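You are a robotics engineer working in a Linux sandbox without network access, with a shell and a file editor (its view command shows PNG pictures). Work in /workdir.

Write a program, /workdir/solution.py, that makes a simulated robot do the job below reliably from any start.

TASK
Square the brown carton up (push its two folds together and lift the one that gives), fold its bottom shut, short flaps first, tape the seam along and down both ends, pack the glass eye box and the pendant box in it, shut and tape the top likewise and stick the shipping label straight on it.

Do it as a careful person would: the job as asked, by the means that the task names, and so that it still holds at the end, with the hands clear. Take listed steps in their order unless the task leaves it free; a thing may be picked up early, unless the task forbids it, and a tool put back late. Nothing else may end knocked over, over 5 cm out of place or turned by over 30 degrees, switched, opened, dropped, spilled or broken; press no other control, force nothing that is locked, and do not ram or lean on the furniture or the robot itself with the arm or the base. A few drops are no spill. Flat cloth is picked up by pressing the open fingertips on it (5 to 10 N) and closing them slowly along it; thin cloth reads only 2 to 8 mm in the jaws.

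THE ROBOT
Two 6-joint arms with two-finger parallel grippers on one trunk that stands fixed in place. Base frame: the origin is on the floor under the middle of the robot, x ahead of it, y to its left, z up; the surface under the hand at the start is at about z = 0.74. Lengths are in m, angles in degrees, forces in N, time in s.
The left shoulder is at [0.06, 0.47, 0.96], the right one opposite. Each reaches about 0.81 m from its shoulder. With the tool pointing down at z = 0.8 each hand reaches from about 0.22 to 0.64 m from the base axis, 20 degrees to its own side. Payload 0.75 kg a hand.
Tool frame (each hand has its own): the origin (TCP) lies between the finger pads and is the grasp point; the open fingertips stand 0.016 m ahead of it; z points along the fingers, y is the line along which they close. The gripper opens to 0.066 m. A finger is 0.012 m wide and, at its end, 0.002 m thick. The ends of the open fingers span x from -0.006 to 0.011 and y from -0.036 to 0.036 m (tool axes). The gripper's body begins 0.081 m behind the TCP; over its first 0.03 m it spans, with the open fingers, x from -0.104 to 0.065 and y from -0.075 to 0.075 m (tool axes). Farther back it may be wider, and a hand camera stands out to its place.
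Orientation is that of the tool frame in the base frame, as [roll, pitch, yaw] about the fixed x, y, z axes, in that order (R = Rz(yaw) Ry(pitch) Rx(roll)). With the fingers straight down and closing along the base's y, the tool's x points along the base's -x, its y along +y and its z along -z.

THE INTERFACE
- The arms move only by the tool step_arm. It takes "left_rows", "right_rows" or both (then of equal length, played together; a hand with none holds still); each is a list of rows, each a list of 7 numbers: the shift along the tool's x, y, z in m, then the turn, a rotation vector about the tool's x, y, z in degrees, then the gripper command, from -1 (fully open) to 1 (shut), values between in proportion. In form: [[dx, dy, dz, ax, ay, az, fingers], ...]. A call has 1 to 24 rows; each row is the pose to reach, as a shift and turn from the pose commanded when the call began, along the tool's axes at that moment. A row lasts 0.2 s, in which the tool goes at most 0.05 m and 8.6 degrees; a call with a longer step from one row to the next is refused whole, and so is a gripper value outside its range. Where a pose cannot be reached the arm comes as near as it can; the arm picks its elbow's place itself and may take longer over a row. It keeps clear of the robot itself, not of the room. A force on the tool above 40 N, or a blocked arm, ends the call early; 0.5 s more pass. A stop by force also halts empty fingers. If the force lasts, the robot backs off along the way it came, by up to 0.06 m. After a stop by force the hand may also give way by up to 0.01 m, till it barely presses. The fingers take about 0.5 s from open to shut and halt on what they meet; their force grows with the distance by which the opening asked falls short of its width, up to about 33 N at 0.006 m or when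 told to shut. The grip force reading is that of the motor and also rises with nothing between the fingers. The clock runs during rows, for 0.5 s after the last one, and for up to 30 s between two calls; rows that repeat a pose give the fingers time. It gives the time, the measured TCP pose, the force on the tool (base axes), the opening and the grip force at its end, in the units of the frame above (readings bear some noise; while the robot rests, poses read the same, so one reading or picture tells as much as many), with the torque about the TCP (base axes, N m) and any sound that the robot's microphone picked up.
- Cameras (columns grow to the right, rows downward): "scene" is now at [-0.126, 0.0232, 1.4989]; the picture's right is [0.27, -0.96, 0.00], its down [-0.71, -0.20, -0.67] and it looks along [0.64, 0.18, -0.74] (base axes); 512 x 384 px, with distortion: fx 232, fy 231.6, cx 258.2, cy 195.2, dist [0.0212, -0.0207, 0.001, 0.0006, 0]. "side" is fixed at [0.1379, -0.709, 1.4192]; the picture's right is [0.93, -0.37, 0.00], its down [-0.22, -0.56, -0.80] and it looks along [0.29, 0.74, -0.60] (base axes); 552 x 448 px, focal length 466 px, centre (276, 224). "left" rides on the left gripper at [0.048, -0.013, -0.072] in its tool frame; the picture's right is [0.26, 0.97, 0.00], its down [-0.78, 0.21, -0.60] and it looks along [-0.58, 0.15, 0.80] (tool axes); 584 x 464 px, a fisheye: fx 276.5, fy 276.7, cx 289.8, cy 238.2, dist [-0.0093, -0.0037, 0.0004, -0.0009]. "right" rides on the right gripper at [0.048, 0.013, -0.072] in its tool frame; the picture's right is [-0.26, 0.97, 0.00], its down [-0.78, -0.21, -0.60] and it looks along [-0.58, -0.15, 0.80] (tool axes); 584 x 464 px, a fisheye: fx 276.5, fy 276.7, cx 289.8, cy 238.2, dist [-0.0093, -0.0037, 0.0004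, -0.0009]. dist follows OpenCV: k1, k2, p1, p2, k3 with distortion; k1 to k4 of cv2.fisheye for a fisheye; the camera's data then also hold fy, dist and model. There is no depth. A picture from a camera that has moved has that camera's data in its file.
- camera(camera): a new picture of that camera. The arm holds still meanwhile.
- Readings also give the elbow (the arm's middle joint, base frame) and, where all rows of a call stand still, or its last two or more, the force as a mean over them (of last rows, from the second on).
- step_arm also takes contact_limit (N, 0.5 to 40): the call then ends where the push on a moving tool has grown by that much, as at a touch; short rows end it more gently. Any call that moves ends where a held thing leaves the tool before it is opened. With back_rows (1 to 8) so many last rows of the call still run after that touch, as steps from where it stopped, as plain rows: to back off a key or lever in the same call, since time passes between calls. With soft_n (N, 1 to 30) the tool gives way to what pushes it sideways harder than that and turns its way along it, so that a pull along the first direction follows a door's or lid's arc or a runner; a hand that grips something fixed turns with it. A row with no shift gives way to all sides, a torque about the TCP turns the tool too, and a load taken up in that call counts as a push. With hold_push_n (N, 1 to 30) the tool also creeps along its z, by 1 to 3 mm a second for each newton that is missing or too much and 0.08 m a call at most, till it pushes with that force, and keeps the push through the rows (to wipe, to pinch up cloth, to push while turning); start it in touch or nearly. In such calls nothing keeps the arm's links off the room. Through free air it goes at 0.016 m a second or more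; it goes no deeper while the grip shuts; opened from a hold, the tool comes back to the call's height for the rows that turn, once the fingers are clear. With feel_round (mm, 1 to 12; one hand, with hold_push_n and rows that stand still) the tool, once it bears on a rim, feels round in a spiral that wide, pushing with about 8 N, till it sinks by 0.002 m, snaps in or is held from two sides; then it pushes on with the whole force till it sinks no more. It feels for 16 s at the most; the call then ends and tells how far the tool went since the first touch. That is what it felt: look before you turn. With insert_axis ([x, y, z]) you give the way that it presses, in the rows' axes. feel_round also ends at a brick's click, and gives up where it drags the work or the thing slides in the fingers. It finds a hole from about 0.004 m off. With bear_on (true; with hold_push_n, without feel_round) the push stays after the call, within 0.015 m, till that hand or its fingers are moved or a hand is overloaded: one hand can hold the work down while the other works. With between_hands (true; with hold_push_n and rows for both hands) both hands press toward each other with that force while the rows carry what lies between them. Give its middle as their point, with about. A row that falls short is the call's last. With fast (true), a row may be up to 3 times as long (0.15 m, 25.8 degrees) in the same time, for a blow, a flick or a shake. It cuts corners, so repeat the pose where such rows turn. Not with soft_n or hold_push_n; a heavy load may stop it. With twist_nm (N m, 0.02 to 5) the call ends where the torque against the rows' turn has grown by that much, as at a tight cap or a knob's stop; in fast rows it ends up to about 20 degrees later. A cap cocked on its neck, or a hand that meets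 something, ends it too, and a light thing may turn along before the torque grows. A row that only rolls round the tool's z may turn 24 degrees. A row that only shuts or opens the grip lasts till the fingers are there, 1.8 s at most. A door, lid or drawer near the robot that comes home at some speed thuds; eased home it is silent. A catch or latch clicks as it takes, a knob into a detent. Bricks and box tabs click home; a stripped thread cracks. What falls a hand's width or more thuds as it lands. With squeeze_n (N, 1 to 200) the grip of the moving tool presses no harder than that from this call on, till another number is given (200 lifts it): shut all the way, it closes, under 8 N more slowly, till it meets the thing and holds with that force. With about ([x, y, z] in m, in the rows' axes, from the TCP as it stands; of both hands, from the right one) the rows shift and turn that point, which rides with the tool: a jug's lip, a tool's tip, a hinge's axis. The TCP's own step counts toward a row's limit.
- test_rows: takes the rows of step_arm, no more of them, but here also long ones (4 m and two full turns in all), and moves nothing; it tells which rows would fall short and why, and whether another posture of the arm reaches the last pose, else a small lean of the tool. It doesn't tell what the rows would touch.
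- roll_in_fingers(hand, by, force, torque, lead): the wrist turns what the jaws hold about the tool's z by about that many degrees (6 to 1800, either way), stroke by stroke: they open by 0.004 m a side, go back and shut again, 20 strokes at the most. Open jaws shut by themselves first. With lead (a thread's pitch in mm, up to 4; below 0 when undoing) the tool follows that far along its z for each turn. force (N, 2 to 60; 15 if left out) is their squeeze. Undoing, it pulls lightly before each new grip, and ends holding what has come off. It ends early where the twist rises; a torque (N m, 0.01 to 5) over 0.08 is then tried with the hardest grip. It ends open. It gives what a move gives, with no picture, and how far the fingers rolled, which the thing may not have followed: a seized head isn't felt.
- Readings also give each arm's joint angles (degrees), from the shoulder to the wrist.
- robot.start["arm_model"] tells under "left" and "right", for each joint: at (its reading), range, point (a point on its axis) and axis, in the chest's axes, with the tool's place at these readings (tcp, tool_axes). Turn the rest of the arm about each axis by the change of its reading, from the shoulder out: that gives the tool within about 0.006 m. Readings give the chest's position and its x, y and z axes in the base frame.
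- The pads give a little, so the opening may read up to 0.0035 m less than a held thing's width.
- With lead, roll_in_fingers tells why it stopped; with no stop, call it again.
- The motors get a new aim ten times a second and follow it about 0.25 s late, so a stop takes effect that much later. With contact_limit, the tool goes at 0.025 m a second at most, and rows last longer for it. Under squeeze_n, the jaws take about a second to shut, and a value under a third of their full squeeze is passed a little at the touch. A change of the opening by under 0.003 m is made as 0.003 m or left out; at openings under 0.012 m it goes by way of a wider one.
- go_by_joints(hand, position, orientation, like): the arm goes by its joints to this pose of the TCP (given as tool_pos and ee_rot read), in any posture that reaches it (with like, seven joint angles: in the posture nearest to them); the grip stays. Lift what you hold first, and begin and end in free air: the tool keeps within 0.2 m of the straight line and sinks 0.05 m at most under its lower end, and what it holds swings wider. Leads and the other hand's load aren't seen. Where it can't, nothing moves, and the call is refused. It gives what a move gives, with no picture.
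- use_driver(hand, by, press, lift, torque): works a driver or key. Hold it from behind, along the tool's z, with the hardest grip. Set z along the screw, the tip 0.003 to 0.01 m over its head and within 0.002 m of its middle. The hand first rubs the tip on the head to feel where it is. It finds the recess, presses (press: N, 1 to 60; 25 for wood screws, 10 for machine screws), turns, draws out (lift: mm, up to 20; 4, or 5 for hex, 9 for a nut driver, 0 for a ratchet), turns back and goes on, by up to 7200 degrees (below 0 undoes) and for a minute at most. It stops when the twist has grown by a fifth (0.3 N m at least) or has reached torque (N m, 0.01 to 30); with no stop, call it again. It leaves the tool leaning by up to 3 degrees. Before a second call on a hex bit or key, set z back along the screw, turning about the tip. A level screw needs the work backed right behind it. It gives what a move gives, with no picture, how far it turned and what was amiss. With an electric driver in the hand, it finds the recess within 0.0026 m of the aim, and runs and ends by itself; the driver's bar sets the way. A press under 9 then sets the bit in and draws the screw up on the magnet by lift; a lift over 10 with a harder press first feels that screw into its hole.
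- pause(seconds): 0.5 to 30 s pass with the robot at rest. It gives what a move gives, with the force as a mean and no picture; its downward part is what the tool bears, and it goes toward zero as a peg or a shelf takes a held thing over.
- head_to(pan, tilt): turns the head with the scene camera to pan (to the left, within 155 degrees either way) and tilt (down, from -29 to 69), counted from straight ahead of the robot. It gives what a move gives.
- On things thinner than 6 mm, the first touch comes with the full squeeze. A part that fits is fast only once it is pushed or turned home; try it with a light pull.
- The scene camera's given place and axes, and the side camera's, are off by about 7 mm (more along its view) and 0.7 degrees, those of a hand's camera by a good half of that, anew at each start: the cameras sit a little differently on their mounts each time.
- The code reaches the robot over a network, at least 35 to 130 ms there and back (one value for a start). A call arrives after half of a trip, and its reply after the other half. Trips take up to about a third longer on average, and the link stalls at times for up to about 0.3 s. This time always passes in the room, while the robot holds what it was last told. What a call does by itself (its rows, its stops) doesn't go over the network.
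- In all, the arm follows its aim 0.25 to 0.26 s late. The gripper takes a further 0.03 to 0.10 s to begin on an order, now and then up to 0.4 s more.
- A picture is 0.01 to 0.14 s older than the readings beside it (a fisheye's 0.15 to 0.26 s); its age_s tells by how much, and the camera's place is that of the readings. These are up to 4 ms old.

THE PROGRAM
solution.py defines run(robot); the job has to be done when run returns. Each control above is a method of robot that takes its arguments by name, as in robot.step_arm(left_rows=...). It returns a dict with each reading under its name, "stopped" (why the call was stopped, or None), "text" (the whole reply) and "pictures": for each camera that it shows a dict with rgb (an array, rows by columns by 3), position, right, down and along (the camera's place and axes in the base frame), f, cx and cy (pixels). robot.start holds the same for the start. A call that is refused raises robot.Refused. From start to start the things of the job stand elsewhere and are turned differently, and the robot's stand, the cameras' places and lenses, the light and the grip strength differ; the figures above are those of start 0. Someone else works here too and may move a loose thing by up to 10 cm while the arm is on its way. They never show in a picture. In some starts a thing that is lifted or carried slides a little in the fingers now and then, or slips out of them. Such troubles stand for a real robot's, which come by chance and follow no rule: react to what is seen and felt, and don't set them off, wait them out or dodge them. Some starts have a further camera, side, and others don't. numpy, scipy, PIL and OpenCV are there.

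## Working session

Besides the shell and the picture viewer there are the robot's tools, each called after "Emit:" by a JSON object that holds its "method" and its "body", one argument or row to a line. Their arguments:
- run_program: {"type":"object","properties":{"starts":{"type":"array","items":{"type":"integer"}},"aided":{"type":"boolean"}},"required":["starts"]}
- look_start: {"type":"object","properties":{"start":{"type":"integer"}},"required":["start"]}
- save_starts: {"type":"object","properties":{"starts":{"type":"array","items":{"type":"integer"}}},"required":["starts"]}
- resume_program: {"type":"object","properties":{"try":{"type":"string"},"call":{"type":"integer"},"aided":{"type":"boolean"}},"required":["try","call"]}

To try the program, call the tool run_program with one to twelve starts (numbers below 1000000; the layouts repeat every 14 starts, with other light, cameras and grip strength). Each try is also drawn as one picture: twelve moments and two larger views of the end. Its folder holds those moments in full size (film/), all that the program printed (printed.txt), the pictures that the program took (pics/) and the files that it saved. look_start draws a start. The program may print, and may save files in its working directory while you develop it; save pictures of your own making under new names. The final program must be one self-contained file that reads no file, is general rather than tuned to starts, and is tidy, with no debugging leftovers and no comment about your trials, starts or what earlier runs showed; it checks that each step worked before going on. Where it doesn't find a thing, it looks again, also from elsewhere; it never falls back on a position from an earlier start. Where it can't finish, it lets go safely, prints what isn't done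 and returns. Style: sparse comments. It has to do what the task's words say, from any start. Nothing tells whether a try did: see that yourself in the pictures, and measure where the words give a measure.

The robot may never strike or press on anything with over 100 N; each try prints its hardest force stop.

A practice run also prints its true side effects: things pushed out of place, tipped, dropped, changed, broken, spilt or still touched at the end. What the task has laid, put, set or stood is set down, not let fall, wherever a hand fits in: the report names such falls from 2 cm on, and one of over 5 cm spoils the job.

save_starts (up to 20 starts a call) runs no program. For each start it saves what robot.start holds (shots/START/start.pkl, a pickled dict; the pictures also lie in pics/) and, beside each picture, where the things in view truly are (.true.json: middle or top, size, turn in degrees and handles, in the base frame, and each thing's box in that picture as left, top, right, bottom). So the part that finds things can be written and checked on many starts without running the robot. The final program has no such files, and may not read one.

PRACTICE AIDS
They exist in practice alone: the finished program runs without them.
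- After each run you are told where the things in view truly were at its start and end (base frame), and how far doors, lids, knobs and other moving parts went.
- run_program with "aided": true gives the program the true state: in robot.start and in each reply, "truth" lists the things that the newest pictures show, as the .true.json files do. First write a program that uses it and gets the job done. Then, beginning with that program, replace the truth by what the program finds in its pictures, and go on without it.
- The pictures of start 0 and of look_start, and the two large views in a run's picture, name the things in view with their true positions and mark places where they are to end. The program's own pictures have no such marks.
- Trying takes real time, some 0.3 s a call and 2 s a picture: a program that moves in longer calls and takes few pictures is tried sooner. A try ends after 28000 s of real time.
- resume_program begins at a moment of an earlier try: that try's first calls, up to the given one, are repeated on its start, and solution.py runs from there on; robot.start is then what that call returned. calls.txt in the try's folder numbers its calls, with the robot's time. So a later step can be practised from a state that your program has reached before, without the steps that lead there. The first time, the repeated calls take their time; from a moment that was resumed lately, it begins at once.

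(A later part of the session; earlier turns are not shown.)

```bash
cd /workdir && ls && ls dev && wc -l dev/*.py
```

```text
dev
pics
runs
shots
solution.py
start0
tmp
cal.pkl
cam.py
core0.py
core1.py
core2.py
core3.py
dry.py
e0.py
e1.py
e10.py
e11.py
e12.py
e13.py
e14.py
e15.py
e16.py
e17.py
e18.py
e19.py
e2.py
e20.py
e21.py
e22.py
e23.py
e24.py
e25.py
e26.py
e27.py
e28.py
e29.py
e3.py
e4.py
e5.py
e6.py
e7.py
e8.py
e9.py
fit0.py
geo.py
kin.py
l2.sh
last.sh
lg.sh
mk.sh
mont.py
plan.py
   59 dev/cam.py
   86 dev/core0.py
  134 dev/core1.py
   57 dev/core2.py
   58 dev/core3.py
   54 dev/dry.py
   46 dev/e0.py
   33 dev/e1.py
   22 dev/e10.py
   30 dev/e11.py
   13 dev/e12.py
    9 dev/e13.py
   14 dev/e14.py
   34 dev/e15.py
   33 dev/e16.py
   13 dev/e17.py
   10 dev/e18.py
   14 dev/e19.py
   19 dev/e2.py
   16 dev/e20.py
   23 dev/e21.py
   27 dev/e22.py
   20 dev/e23.py
   19 dev/e24.py
   23 dev/e25.py
   25 dev/e26.py
    5 dev/e27.py
   15 dev/e28.py
   33 dev/e29.py
   12 dev/e3.py
   11 dev/e4.py
   11 dev/e5.py
   14 dev/e6.py
   28 dev/e7.py
   20 dev/e8.py
   33 dev/e9.py
   82 dev/fit0.py
   16 dev/geo.py
   41 dev/kin.py
   19 dev/mont.py
   30 dev/plan.py
 1261 total
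```

```bash
cd /workdir/dev && cat kin.py geo.py core1.py mk.sh dry.py
```

```text
import numpy as np, time, pickle, cv2
from scipy.spatial.transform import Rotation as Rot
np.set_printoptions(precision=4,suppress=True,linewidth=160)
X,Y,Z=np.eye(3)
SIDE={'left':1.0,'right':-1.0}
def unit(v):
    v=np.asarray(v,float); return v/np.linalg.norm(v)
def rpy(a): return Rot.from_euler('xyz', a, degrees=True).as_matrix()
def rot(axis,deg): return Rot.from_rotvec(unit(axis)*deg,degrees=True).as_matrix()
def rv(R): return Rot.from_matrix(R).as_rotvec(degrees=True)
def frame(z, y):
    z=unit(z); y=np.array(y,float); y=unit(y-z*(y@z))
    return np.c_[np.cross(y,z),y,z]
DOWN=frame(-Z,Y)
LIM=np.array([[-175,175],[-104,70],[2,178],[-175,175],[-105,126],[-175,175.]])
def shoulder(h): return np.array([0.06,0.47*SIDE[h],0.96])
def fk(h,q):
    s=-SIDE[h]
    R1=rot(Z,s*q[0]); R2=R1@rot(Y,q[1]); e=shoulder(h)+R2@[0.05955,0,0.3]
    R3=R2@rot(Y,q[2]); w=e+R3@[0,0,0.3]
    R=R3@rot(Z,s*q[3])@rot(Y,q[4])@rot(Z,s*q[5])
    return w+0.1997*R[:,2],R,e,w
def ik(h,p,R,near=None):
    s=-SIDE[h]; w=np.asarray(p)-0.1997*R[:,2]-shoulder(h)
    a=np.hypot(0.05955,0.3); off=np.arctan2(0.05955,0.3); d=np.linalg.norm(w)
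    c=(d*d-a*a-0.09)/(2*a*0.3)
    if abs(c)>1: return None
    b=np.arccos(c); r=np.hypot(w[0],w[1])
    q2=np.arctan2(r,w[2])-np.arctan2(0.3*np.sin(b),a+0.3*np.cos(b))-off; q4=b+off
    az=np.arctan2(w[1],w[0])
    M=(rot(Z,np.degrees(az))@rot(Y,np.degrees(q2+q4))).T@R
    t=np.arccos(np.clip(M[2,2],-1,1)); u=np.arctan2(M[1,2],M[0,2]); v=np.arctan2(M[2,1],-M[2,0])
    wrap=lambda x:(x+180)%360-180
    out=[]
    for f in (0,1):
        q=np.degrees([s*az,q2,q4,s*(u+f*np.pi),t*(1-2*f),s*(v+f*np.pi)]); q[[3,5]]=wrap(q[[3,5]])
        if near is not None: q[[3,5]]=near[[3,5]]+wrap(q[[3,5]]-near[[3,5]])
        out.append(q)
    if near is None: return out[0] if abs(out[0][3])<120 else out[1]
    return min(out,key=lambda q:np.abs(q-near).sum())
def margin(q): return -99 if q is None else min((q-LIM[:,0]).min(),(LIM[:,1]-q).min())
def box_points(lo,hi,gap=0.012):
    axes=[np.linspace(a,b,max(2,int(np.ceil((b-a)/gap))+1)) for a,b in zip(lo,hi)]
    P=np.stack(np.meshgrid(*axes),-1).reshape(-1,3)
    return P[(np.isclose(P,lo)|np.isclose(P,hi)).any(1)]
BODY=np.vstack([box_points(np.array(a)/1000,np.array(b)/1000,0.02) for a,b in [
    ((-28,-75,-94),(25,75,-67)),((-38,-30,-132),(15,30,-94)),((-125,-25,-130),(-60,25,-85)),((40,-28,-88),(65,28,-66)),((-22,-22,-200),(22,22,-132))]])
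def finger_points(width):
    P=[]
    for t in np.linspace(0,1,6):
        for x in np.linspace(-3.5-23.5*t,8.5+21.5*t,3):
            for y in (0,2+25*t): P+=[(x,s*(width*500+y),16-61*t) for s in (-1,1)]
    return np.array(P)/1000
def hand_points(p,R,width): return p+np.vstack([BODY,finger_points(width)])@R.T
def box_distance(P,centre,R,size):
    d=np.abs((P-centre)@R)-np.array(size)/2
    return np.linalg.norm(np.maximum(d,0),axis=-1)+np.minimum(d.max(-1),0)
LOG=open('log.txt','w')
def log(*a): print(*a,file=LOG,flush=True)
class Bot:
    def __init__(s, robot, cal, state=None):
        s.r=robot; s.o=robot.start; s.cal=cal; s.calls=0; s.T={}
        s.raw={h:(np.array(s.o[h+'_tool_pos']),rpy(s.o[h+'_ee_rot'])) for h in SIDE}
        s.p={h:s.pos(h) for h in SIDE}; s.R={h:s.ori(h) for h in SIDE}
        s.g={h:-1 for h in SIDE}; s.fr={h:np.zeros(6) for h in SIDE}
        if state: s.raw,s.p,s.R,s.g,s.calls,s.T,s.fr=pickle.load(open(state,'rb'))
        s.upd(s.o)
    def upd(s,o):
        for t in o.get('truth',[]): s.T[t['name']]=t
    def save(s,name):
        pickle.dump((s.raw,s.p,s.R,s.g,s.calls,s.T,s.fr),open(name+'.pkl','wb')); log('SAVED',name,'call',s.calls)
    def err(s,h,q):
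        c=s.cal[h]; p0,R0,_,_=fk(h,q); p1,R1,_,_=fk(h,q+c[:6]); return p1-p0+c[12:]/1000,R1@R0.T
    def pos(s,h): return np.array(s.o[h+'_tool_pos'])+s.err(h,s.q(h))[0]
    def ori(s,h): return s.err(h,s.q(h))[1]@rpy(s.o[h+'_ee_rot'])
    def F(s,h): return np.array(s.o[h+'_ft_force'])
    def q(s,h): return np.delete(s.o[h+'_joint angles'],2)
    def play(s,paths,**kw):
        n=max(len(v) for v in paths.values())
        paths={h:list(v)+[v[-1]]*(n-len(v)) for h,v in paths.items()}
        raw={}
        for h,v in paths.items():
            c=s.cal[h]; raw[h]=[]; fr=s.fr[h]
            q=ik(h,s.p[h]-c[12:]/1000,s.R[h],s.q(h)+c[:6])
            if q is None: q=s.q(h)+c[:6]
            for p,R,g in v:
                q2=ik(h,p-c[12:]/1000,R,q)
                if q2 is None or margin(q2-c[:6])<0: raise RuntimeError(f'limit {h} {p} {q2}')
                fr=np.clip(fr+(q2-q)/0.15,-1,1); q=q2
                _,_,e,w=fk(h,q); tau=(7.9*np.hypot(*(e-shoulder(h))[:2])*1.17+11*np.hypot(*(w-shoulder(h))[:2]))
                ff=fr*[0.08,0.075*tau,0.35,0.1,0.15,0.15]-[0,SAG[h]*tau,0,0,0,0]
                raw[h].append((*fk(h,q-c[:6]+ff)[:2],g,fr))
        for i in range(0,n,24):
            rows={h+'_rows':[[*(s.raw[h][1].T@(p-s.raw[h][0])),*rv(s.raw[h][1].T@R),g] for p,R,g,_ in v[i:i+24]] for h,v in raw.items()}
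            before={h:s.pos(h) for h in SIDE}; s.o=o=s.r.step_arm(**rows,**kw); s.calls+=1; s.upd(o); why=o['stopped']
            for h,v in paths.items():
                old=s.raw[h]; s.p[h],s.R[h],s.g[h]=v[i:i+24][-1]; s.raw[h]=raw[h][i:i+24][-1][:2]; s.fr[h]=raw[h][i:i+24][-1][3]
                if why or (np.linalg.norm(s.p[h]-s.pos(h))>0.08):
                    s.p[h],s.R[h]=s.pos(h),s.ori(h); s.raw[h]=m=(np.array(o[h+'_tool_pos']),rpy(o[h+'_ee_rot'])); s.fr[h]=np.zeros(6)
                    if why and "row's line" in why:
                        k=i+int(why.split('row ')[1].split()[0].strip(':,'))-1
                        a=raw[h][k-1] if k>i else old; z=raw[h][k]; d=z[0]-a[0]
                        t=(m[0]-a[0])@d/(d@d+1e-12); s.raw[h]=(a[0]+t*d,z[1]); s.R[h]=v[k][1]; s.fr[h]=z[3]
            extra=[l for l in o['text'].split('\n') if l.split(':')[0].split('_')[0] not in('left','right','clock','chest position','chest axes','head pan, tilt') and 'joints allow' not in l and 'stops so far' not in l]
            extra=[l.replace("the force on the tool changed by as much as was asked; the commanded pose now lies on the row's line, as far along as the tool got",'TOUCH') for l in extra]
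            extra=[l[:60] for l in extra]
            for h in SIDE:
              if h in paths or np.linalg.norm(s.pos(h)-before[h])>0.003: log(s.calls,f"{o['clock']:.0f}",h[0] if h in paths else '('+h[0],s.p[h].round(3),'e',((s.pos(h)-s.p[h])*1000).round().astype(int),rv(s.ori(h)@s.R[h].T).round().astype(int),'F',s.F(h).round().astype(int),'w',round(o[h+'_width']*1000,1),*extra)
            if why: return why
    def line(s,h,p,R,g,n):
        p0,R0=s.p[h],s.R[h]; w=rv(R@R0.T)
        return [(p0+(p-p0)*i/n,Rot.from_rotvec(w*i/n,degrees=True).as_matrix()@R0,g) for i in range(1,n+1)]
    def go(s,step=0.032,turn=6,hold=0,kw={},**t):
        T={};n=1
        for h,a in t.items():
            a=tuple(a)+(None,)*(3-len(a))
            p=s.p[h] if a[0] is None else np.array(a[0],float); R=s.R[h] if a[1] is None else a[1]; g=s.g[h] if a[2] is None else a[2]
            T[h]=(p,R,g); n=max(n,int(np.ceil(max(np.linalg.norm(p-s.p[h])/step,np.linalg.norm(rv(R@s.R[h].T))/turn))))
        return s.play({h:s.line(h,*T[h],n)+[T[h]]*hold for h in T},**kw)
    def move(s,h,p=None,R=None,g=None,step=0.032,turn=6,hold=0,**kw):
        return s.go(step,turn,hold,kw,**{h:(p,R,g)})
    def by(s,h,d,**kw): return s.move(h,s.p[h]+d,**kw)
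    def reach(s,h,p,R=None,g=None,tol=0.002,**kw):
        p=np.array(p,float); s.move(h,p,R,g,**kw)
        for _ in range(4):
            e=p-s.pos(h)
            if np.linalg.norm(e)<tol: break
            s.by(h,e*0.8)
    def look(s,*cs):
        for c in cs:
            o=s.r.camera(camera=c); s.calls+=1; s.upd(o)
        return o['pictures'][c]
    def pause(s,t):
        s.o=s.r.pause(seconds=t); s.calls+=1; s.upd(s.o)
    def show(s,tag='',*names):
        T=s.T; c=T.get('brown carton')
        short=lambda n:''.join(w[0] if w!='back' else 'k' for w in n.split()[2:4])
        log('TRUTH',s.calls,tag,c and (c['centre'],c['yaw'],c['tilt']),' '.join(f"{short(n)}={T[n]['now']:.0f}" for n in sorted(T,key=lambda n:n.split()[3:4]) if 'now' in T[n]))
        for n in names: log('   ',T.get(n))
SAG={'left':0.11,'right':0.03}
CAL=pickle.load(open('/workdir/dev/cal.pkl','rb'))
def tool(az,tilt,roll=0): return rot(Z,az)@rot(Y,-tilt)@DOWN@rot(Z,roll)
def calpic(b,h,c):
    dp,dR=b.err(h,b.q(h)); p=np.array(b.o[h+'_tool_pos']); R=rpy(b.o[h+'_ee_rot']); m=b.cal[h]
    c=dict(c); Q=dR@R@Rot.from_rotvec(m[6:9],degrees=True).as_matrix()@R.T
    c['position']=p+dp+dR@(c['position']-p+R@m[9:12]/1000)
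    for k in('right','down','along'): c[k]=Q@c[k]
    return c
def camto(h,cam,target,up):
    z=unit(np.array(target)-cam); A=frame(z,-np.array(up,float))
    s=SIDE[h]; M=np.array([[0.26*s,0.97,0],[-0.78,0.21*s,-0.6],[-0.58,0.15*s,0.8]]).T
    u,_,v=np.linalg.svd(M); R=A@(u@v).T
    return cam-R@[0.048,-0.013*s,-0.072],R
def tip(p,R): return np.array(p,float)-R@[0.0025,0,0.016]
def tipof(b,h): return b.pos(h)+b.ori(h)@[0.0025,0,0.016]
def aim(h,target,R,d):
    s=SIDE[h]; return np.array(target)-d*(R@unit([-0.58,0.15*s,0.8]))-R@[0.048,-0.013*s,-0.072]
ROLLER=np.array([0.1425,-0.0515,0.002])
def gunR(az,beta): return rot(Z,az)@rot(Y,beta)@rot(X,90)
def truegun(b,guess):
    t=b.T['red tape gun']; c=np.array(t['centre']); h=np.array(t['handles'][0])
    from scipy.optimize import least_squares
    def f(w):
        R=Rot.from_rotvec(w).as_matrix()@guess
        return [*(R@[-0.094,-0.0165,0]+c-h)*1000,*(R[:2,0]@[-np.sin(np.radians(t['yaw'])),np.cos(np.radians(t['yaw']))]*100,),np.degrees(np.arccos(R[2,2]))-t['tilt'],*w*3]
    return c,Rot.from_rotvec(least_squares(f,np.zeros(3)).x).as_matrix()@guess
def inhand(b,guess):
    c,R=truegun(b,b.ori('right')@guess); b.G=(b.ori('right').T@(c+R@ROLLER-b.pos('right')),b.ori('right').T@R); log('inhand',b.G[0],rv(DOWN@b.G[1]))
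def byroller(b,p,az,beta):
    R=gunR(az,beta)@b.G[1].T; return np.array(p)-R@b.G[0],R,1
def roller(b): return b.pos('right')+b.ori('right')@b.G[0]
def rollpath(b,pts,step=0.01,turn=3):
    out=[]
    for a,c in zip(pts,pts[1:]):
        n=int(max(np.linalg.norm(np.subtract(c[0],a[0]))/step,abs(c[1]-a[1])/turn,abs(c[2]-a[2])/turn))+1
        out+=[byroller(b,*[np.array(u)+(np.array(v)-np.array(u))*i/n for u,v in zip(a,c)]) for i in range(1,n+1)]
    return out
def jgo(b,hold=0,**t):
    Q={};n=1
    for h,(p,R,g) in t.items():
        c=b.cal[h]; off=c[12:]/1000; q0=ik(h,b.p[h]-off,b.R[h],b.q(h)+c[:6]); q=ik(h,np.array(p)-off,R)
        if q is None: raise RuntimeError(f'unreachable {h} {p}')
        f=q*[1,1,1,1,-1,1]; f[[3,5]]=(f[[3,5]]+360)%360-180
        q=q if q[4]>0 else f; Q[h]=(q0,q,g,off)
        S=[fk(h,q0+(q-q0)*u)[:2] for u in np.linspace(0,1,11)]
        n=max(n,int(np.abs(q-q0).max()/9)+1,*[int(10*max(np.linalg.norm(a[0]-c[0])/0.035,np.linalg.norm(rv(a[1].T@c[1]))/6.5))+1 for a,c in zip(S,S[1:])])
    return b.play({h:[(fk(h,q0+(q-q0)*u)[0]+off,fk(h,q0+(q-q0)*u)[1],g) for u in [*np.arange(1,n+1)/n,*[1]*hold]] for h,(q0,q,g,off) in Q.items()})
def cframe(b):
    T=b.T; L=np.array(T['brown carton left wall']['centre']); Rr=np.array(T['brown carton right wall']['centre'])
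    u=Rr-L; az=np.degrees(np.arctan2(u[1],u[0])); c=(L+Rr)/2; c[2]+=0.043
    return c,az,rot(Z,az)
#!/bin/bash
# mk.sh X.py START [state.pkl]
cd /workdir/dev; cat kin.py geo.py core1.py core2.py core3.py $1 > ../solution.py
cat >> ../solution.py <<'F'
_run=run
def run(robot):
    if type(robot).__name__=='Fake': return _run(robot)
    try: _run(robot)
    except Exception as e:
        import traceback; log('ERROR',repr(e),[f.lineno for f in traceback.extract_tb(e.__traceback__)])
F
rm -f ../tmp/m.png; shift; [ -n "$1" ] && python3 dry.py $@
#!/usr/bin/env python3
# dry run of solution.py on an ideal robot: dry.py START|state.pkl
import sys,os,pickle,json,glob,numpy as np,traceback
os.makedirs('/workdir/tmp/dry',exist_ok=True); os.chdir('/workdir/tmp/dry')
G={}; exec(open('/workdir/dev/geo.py').read().join(['import numpy as np\n','']),G); exec(open('/workdir/solution.py').read(),G); globals().update({k:v for k,v in G.items() if not k.startswith('__')})
start=int(sys.argv[1]); state=sys.argv[2] if len(sys.argv)>2 else None
class Fake:
    class Refused(Exception): pass
    def __init__(s):
        s.o=pickle.load(open(f'/workdir/shots/{start}/start.pkl','rb')); s.T={}
        for f in glob.glob(f'/workdir/shots/{start}/pics/*.true.json'):
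            for t in json.load(open(f))['things']: s.T[t['name']]=t
        if start==1: s.T['red tape gun']={'name':'red tape gun','centre':[0.58,-0.384,0.769],'size':[0.307,0.125,0.058],'yaw':-1.0,'tilt':0,'handles':[[0.486,-0.399,0.769]]}
        s.raw={h:(np.array(s.o[h+'_tool_pos']),rpy(s.o[h+'_ee_rot'])) for h in SIDE}; s.g={h:-1 for h in SIDE}; s.n=0
        s.q={h:np.delete(s.o[h+'_joint angles'],2) for h in SIDE}
        if state:
            st=pickle.load(open('/workdir/runs/'+state,'rb')); s.raw=st[0]; s.g=st[3]; s.n=st[4]; s.T.update(st[5]); s.q={h:None for h in SIDE}
        s.start=s.read(); s.n-=1
    def read(s):
        s.n+=1; o=dict(s.o); o.update(stopped=None,text='',truth=list(s.T.values()))
        for h,(p,R) in s.raw.items():
            s.q[h]=ik(h,p,R,s.q[h]); o[h+'_tool_pos']=p; o[h+'_ee_rot']=Rot.from_matrix(R).as_euler('xyz',degrees=True); o[h+'_joint angles']=np.insert(s.q[h],2,0)
        o['pictures']={c:o['pictures'].get(c,o['pictures']['scene']) for c in('left','right','scene','side')}
        return o
    def step_arm(s,**kw):
        worst={}; P={}
        n=len(kw.get('left_rows') or kw.get('right_rows')); base=dict(s.raw)
        for i in range(n):
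            for h in SIDE:
                if h+'_rows' in kw:
                    r=kw[h+'_rows'][i]; p0,R0=base[h]; p=p0+R0@r[:3]; R=R0@Rot.from_rotvec(r[3:6],degrees=True).as_matrix()
                    w=rv(s.raw[h][1].T@R)
                    if np.linalg.norm(p-s.raw[h][0])>0.05 or (np.linalg.norm(w)>8.6): print(s.n+1,h,'ROW TOO LONG',i,p-s.raw[h][0],w)
                    s.raw[h]=(p,R); s.g[h]=r[6]; q=ik(h,p,R,s.q[h])
                    if np.abs(q-s.q[h]).max()>25: print(s.n+1,h,'joint jump',q.round())
                    s.q[h]=q
                    worst[h,'j6']=min(worst.get((h,'j6'),1),q[4]/1000)
                c=CAL[start][h]; p,R,e,w=fk(h,s.q[h]+c[:6]); P[h]=hand_points(p+c[12:]/1000,R,0.033*(1-s.g[h]))
                if h+'_rows' not in kw: continue
                d={'table':P[h][:,2].min()-0.74,'platform':box_distance(np.vstack([P[h],w-[0,0,0.03]]),[-0.11,0,0.733],np.eye(3),[0.6,1.4,0.2]).min()}
                for k,t in s.T.items():
                    if 'size' in t and len(t['size'])==3 and 'carton' not in k and not(h=='right' and 'gun' in k): d[k]=box_distance(P[h],t['centre'],rot(Z,t['yaw']),t['size']).min()
                for k,v in d.items(): worst[h,k]=min(worst.get((h,k),1),v)
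            D=np.linalg.norm(P['left'][:,None]-P['right'],axis=-1)
            if D.min()-0.01<worst.get(('both','hands'),1):
                worst['both','hands']=D.min()-0.01; a,c=np.unravel_index(D.argmin(),D.shape); L=np.vstack([BODY,finger_points(0.03)]); who=(i,(L[a]*1000).round(),(L[c]*1000).round())
        for k,v in worst.items():
            if v<0.01: print(s.n+1,*k,round(v*1000),*(who if k[0]=='both' else ()))
        return s.read()
    def camera(s,camera): return s.read()
    def pause(s,seconds): return s.read()
    def head_to(s,**k): return s.read()
try: G['run'](Fake()); print('dry ok')
except Exception as e: print('DRY FAIL',repr(e),[f.lineno for f in traceback.extract_tb(e.__traceback__) if f.name=='run'],traceback.extract_tb(e.__traceback__)[-1]); os.system('tail -1 log.txt')
```

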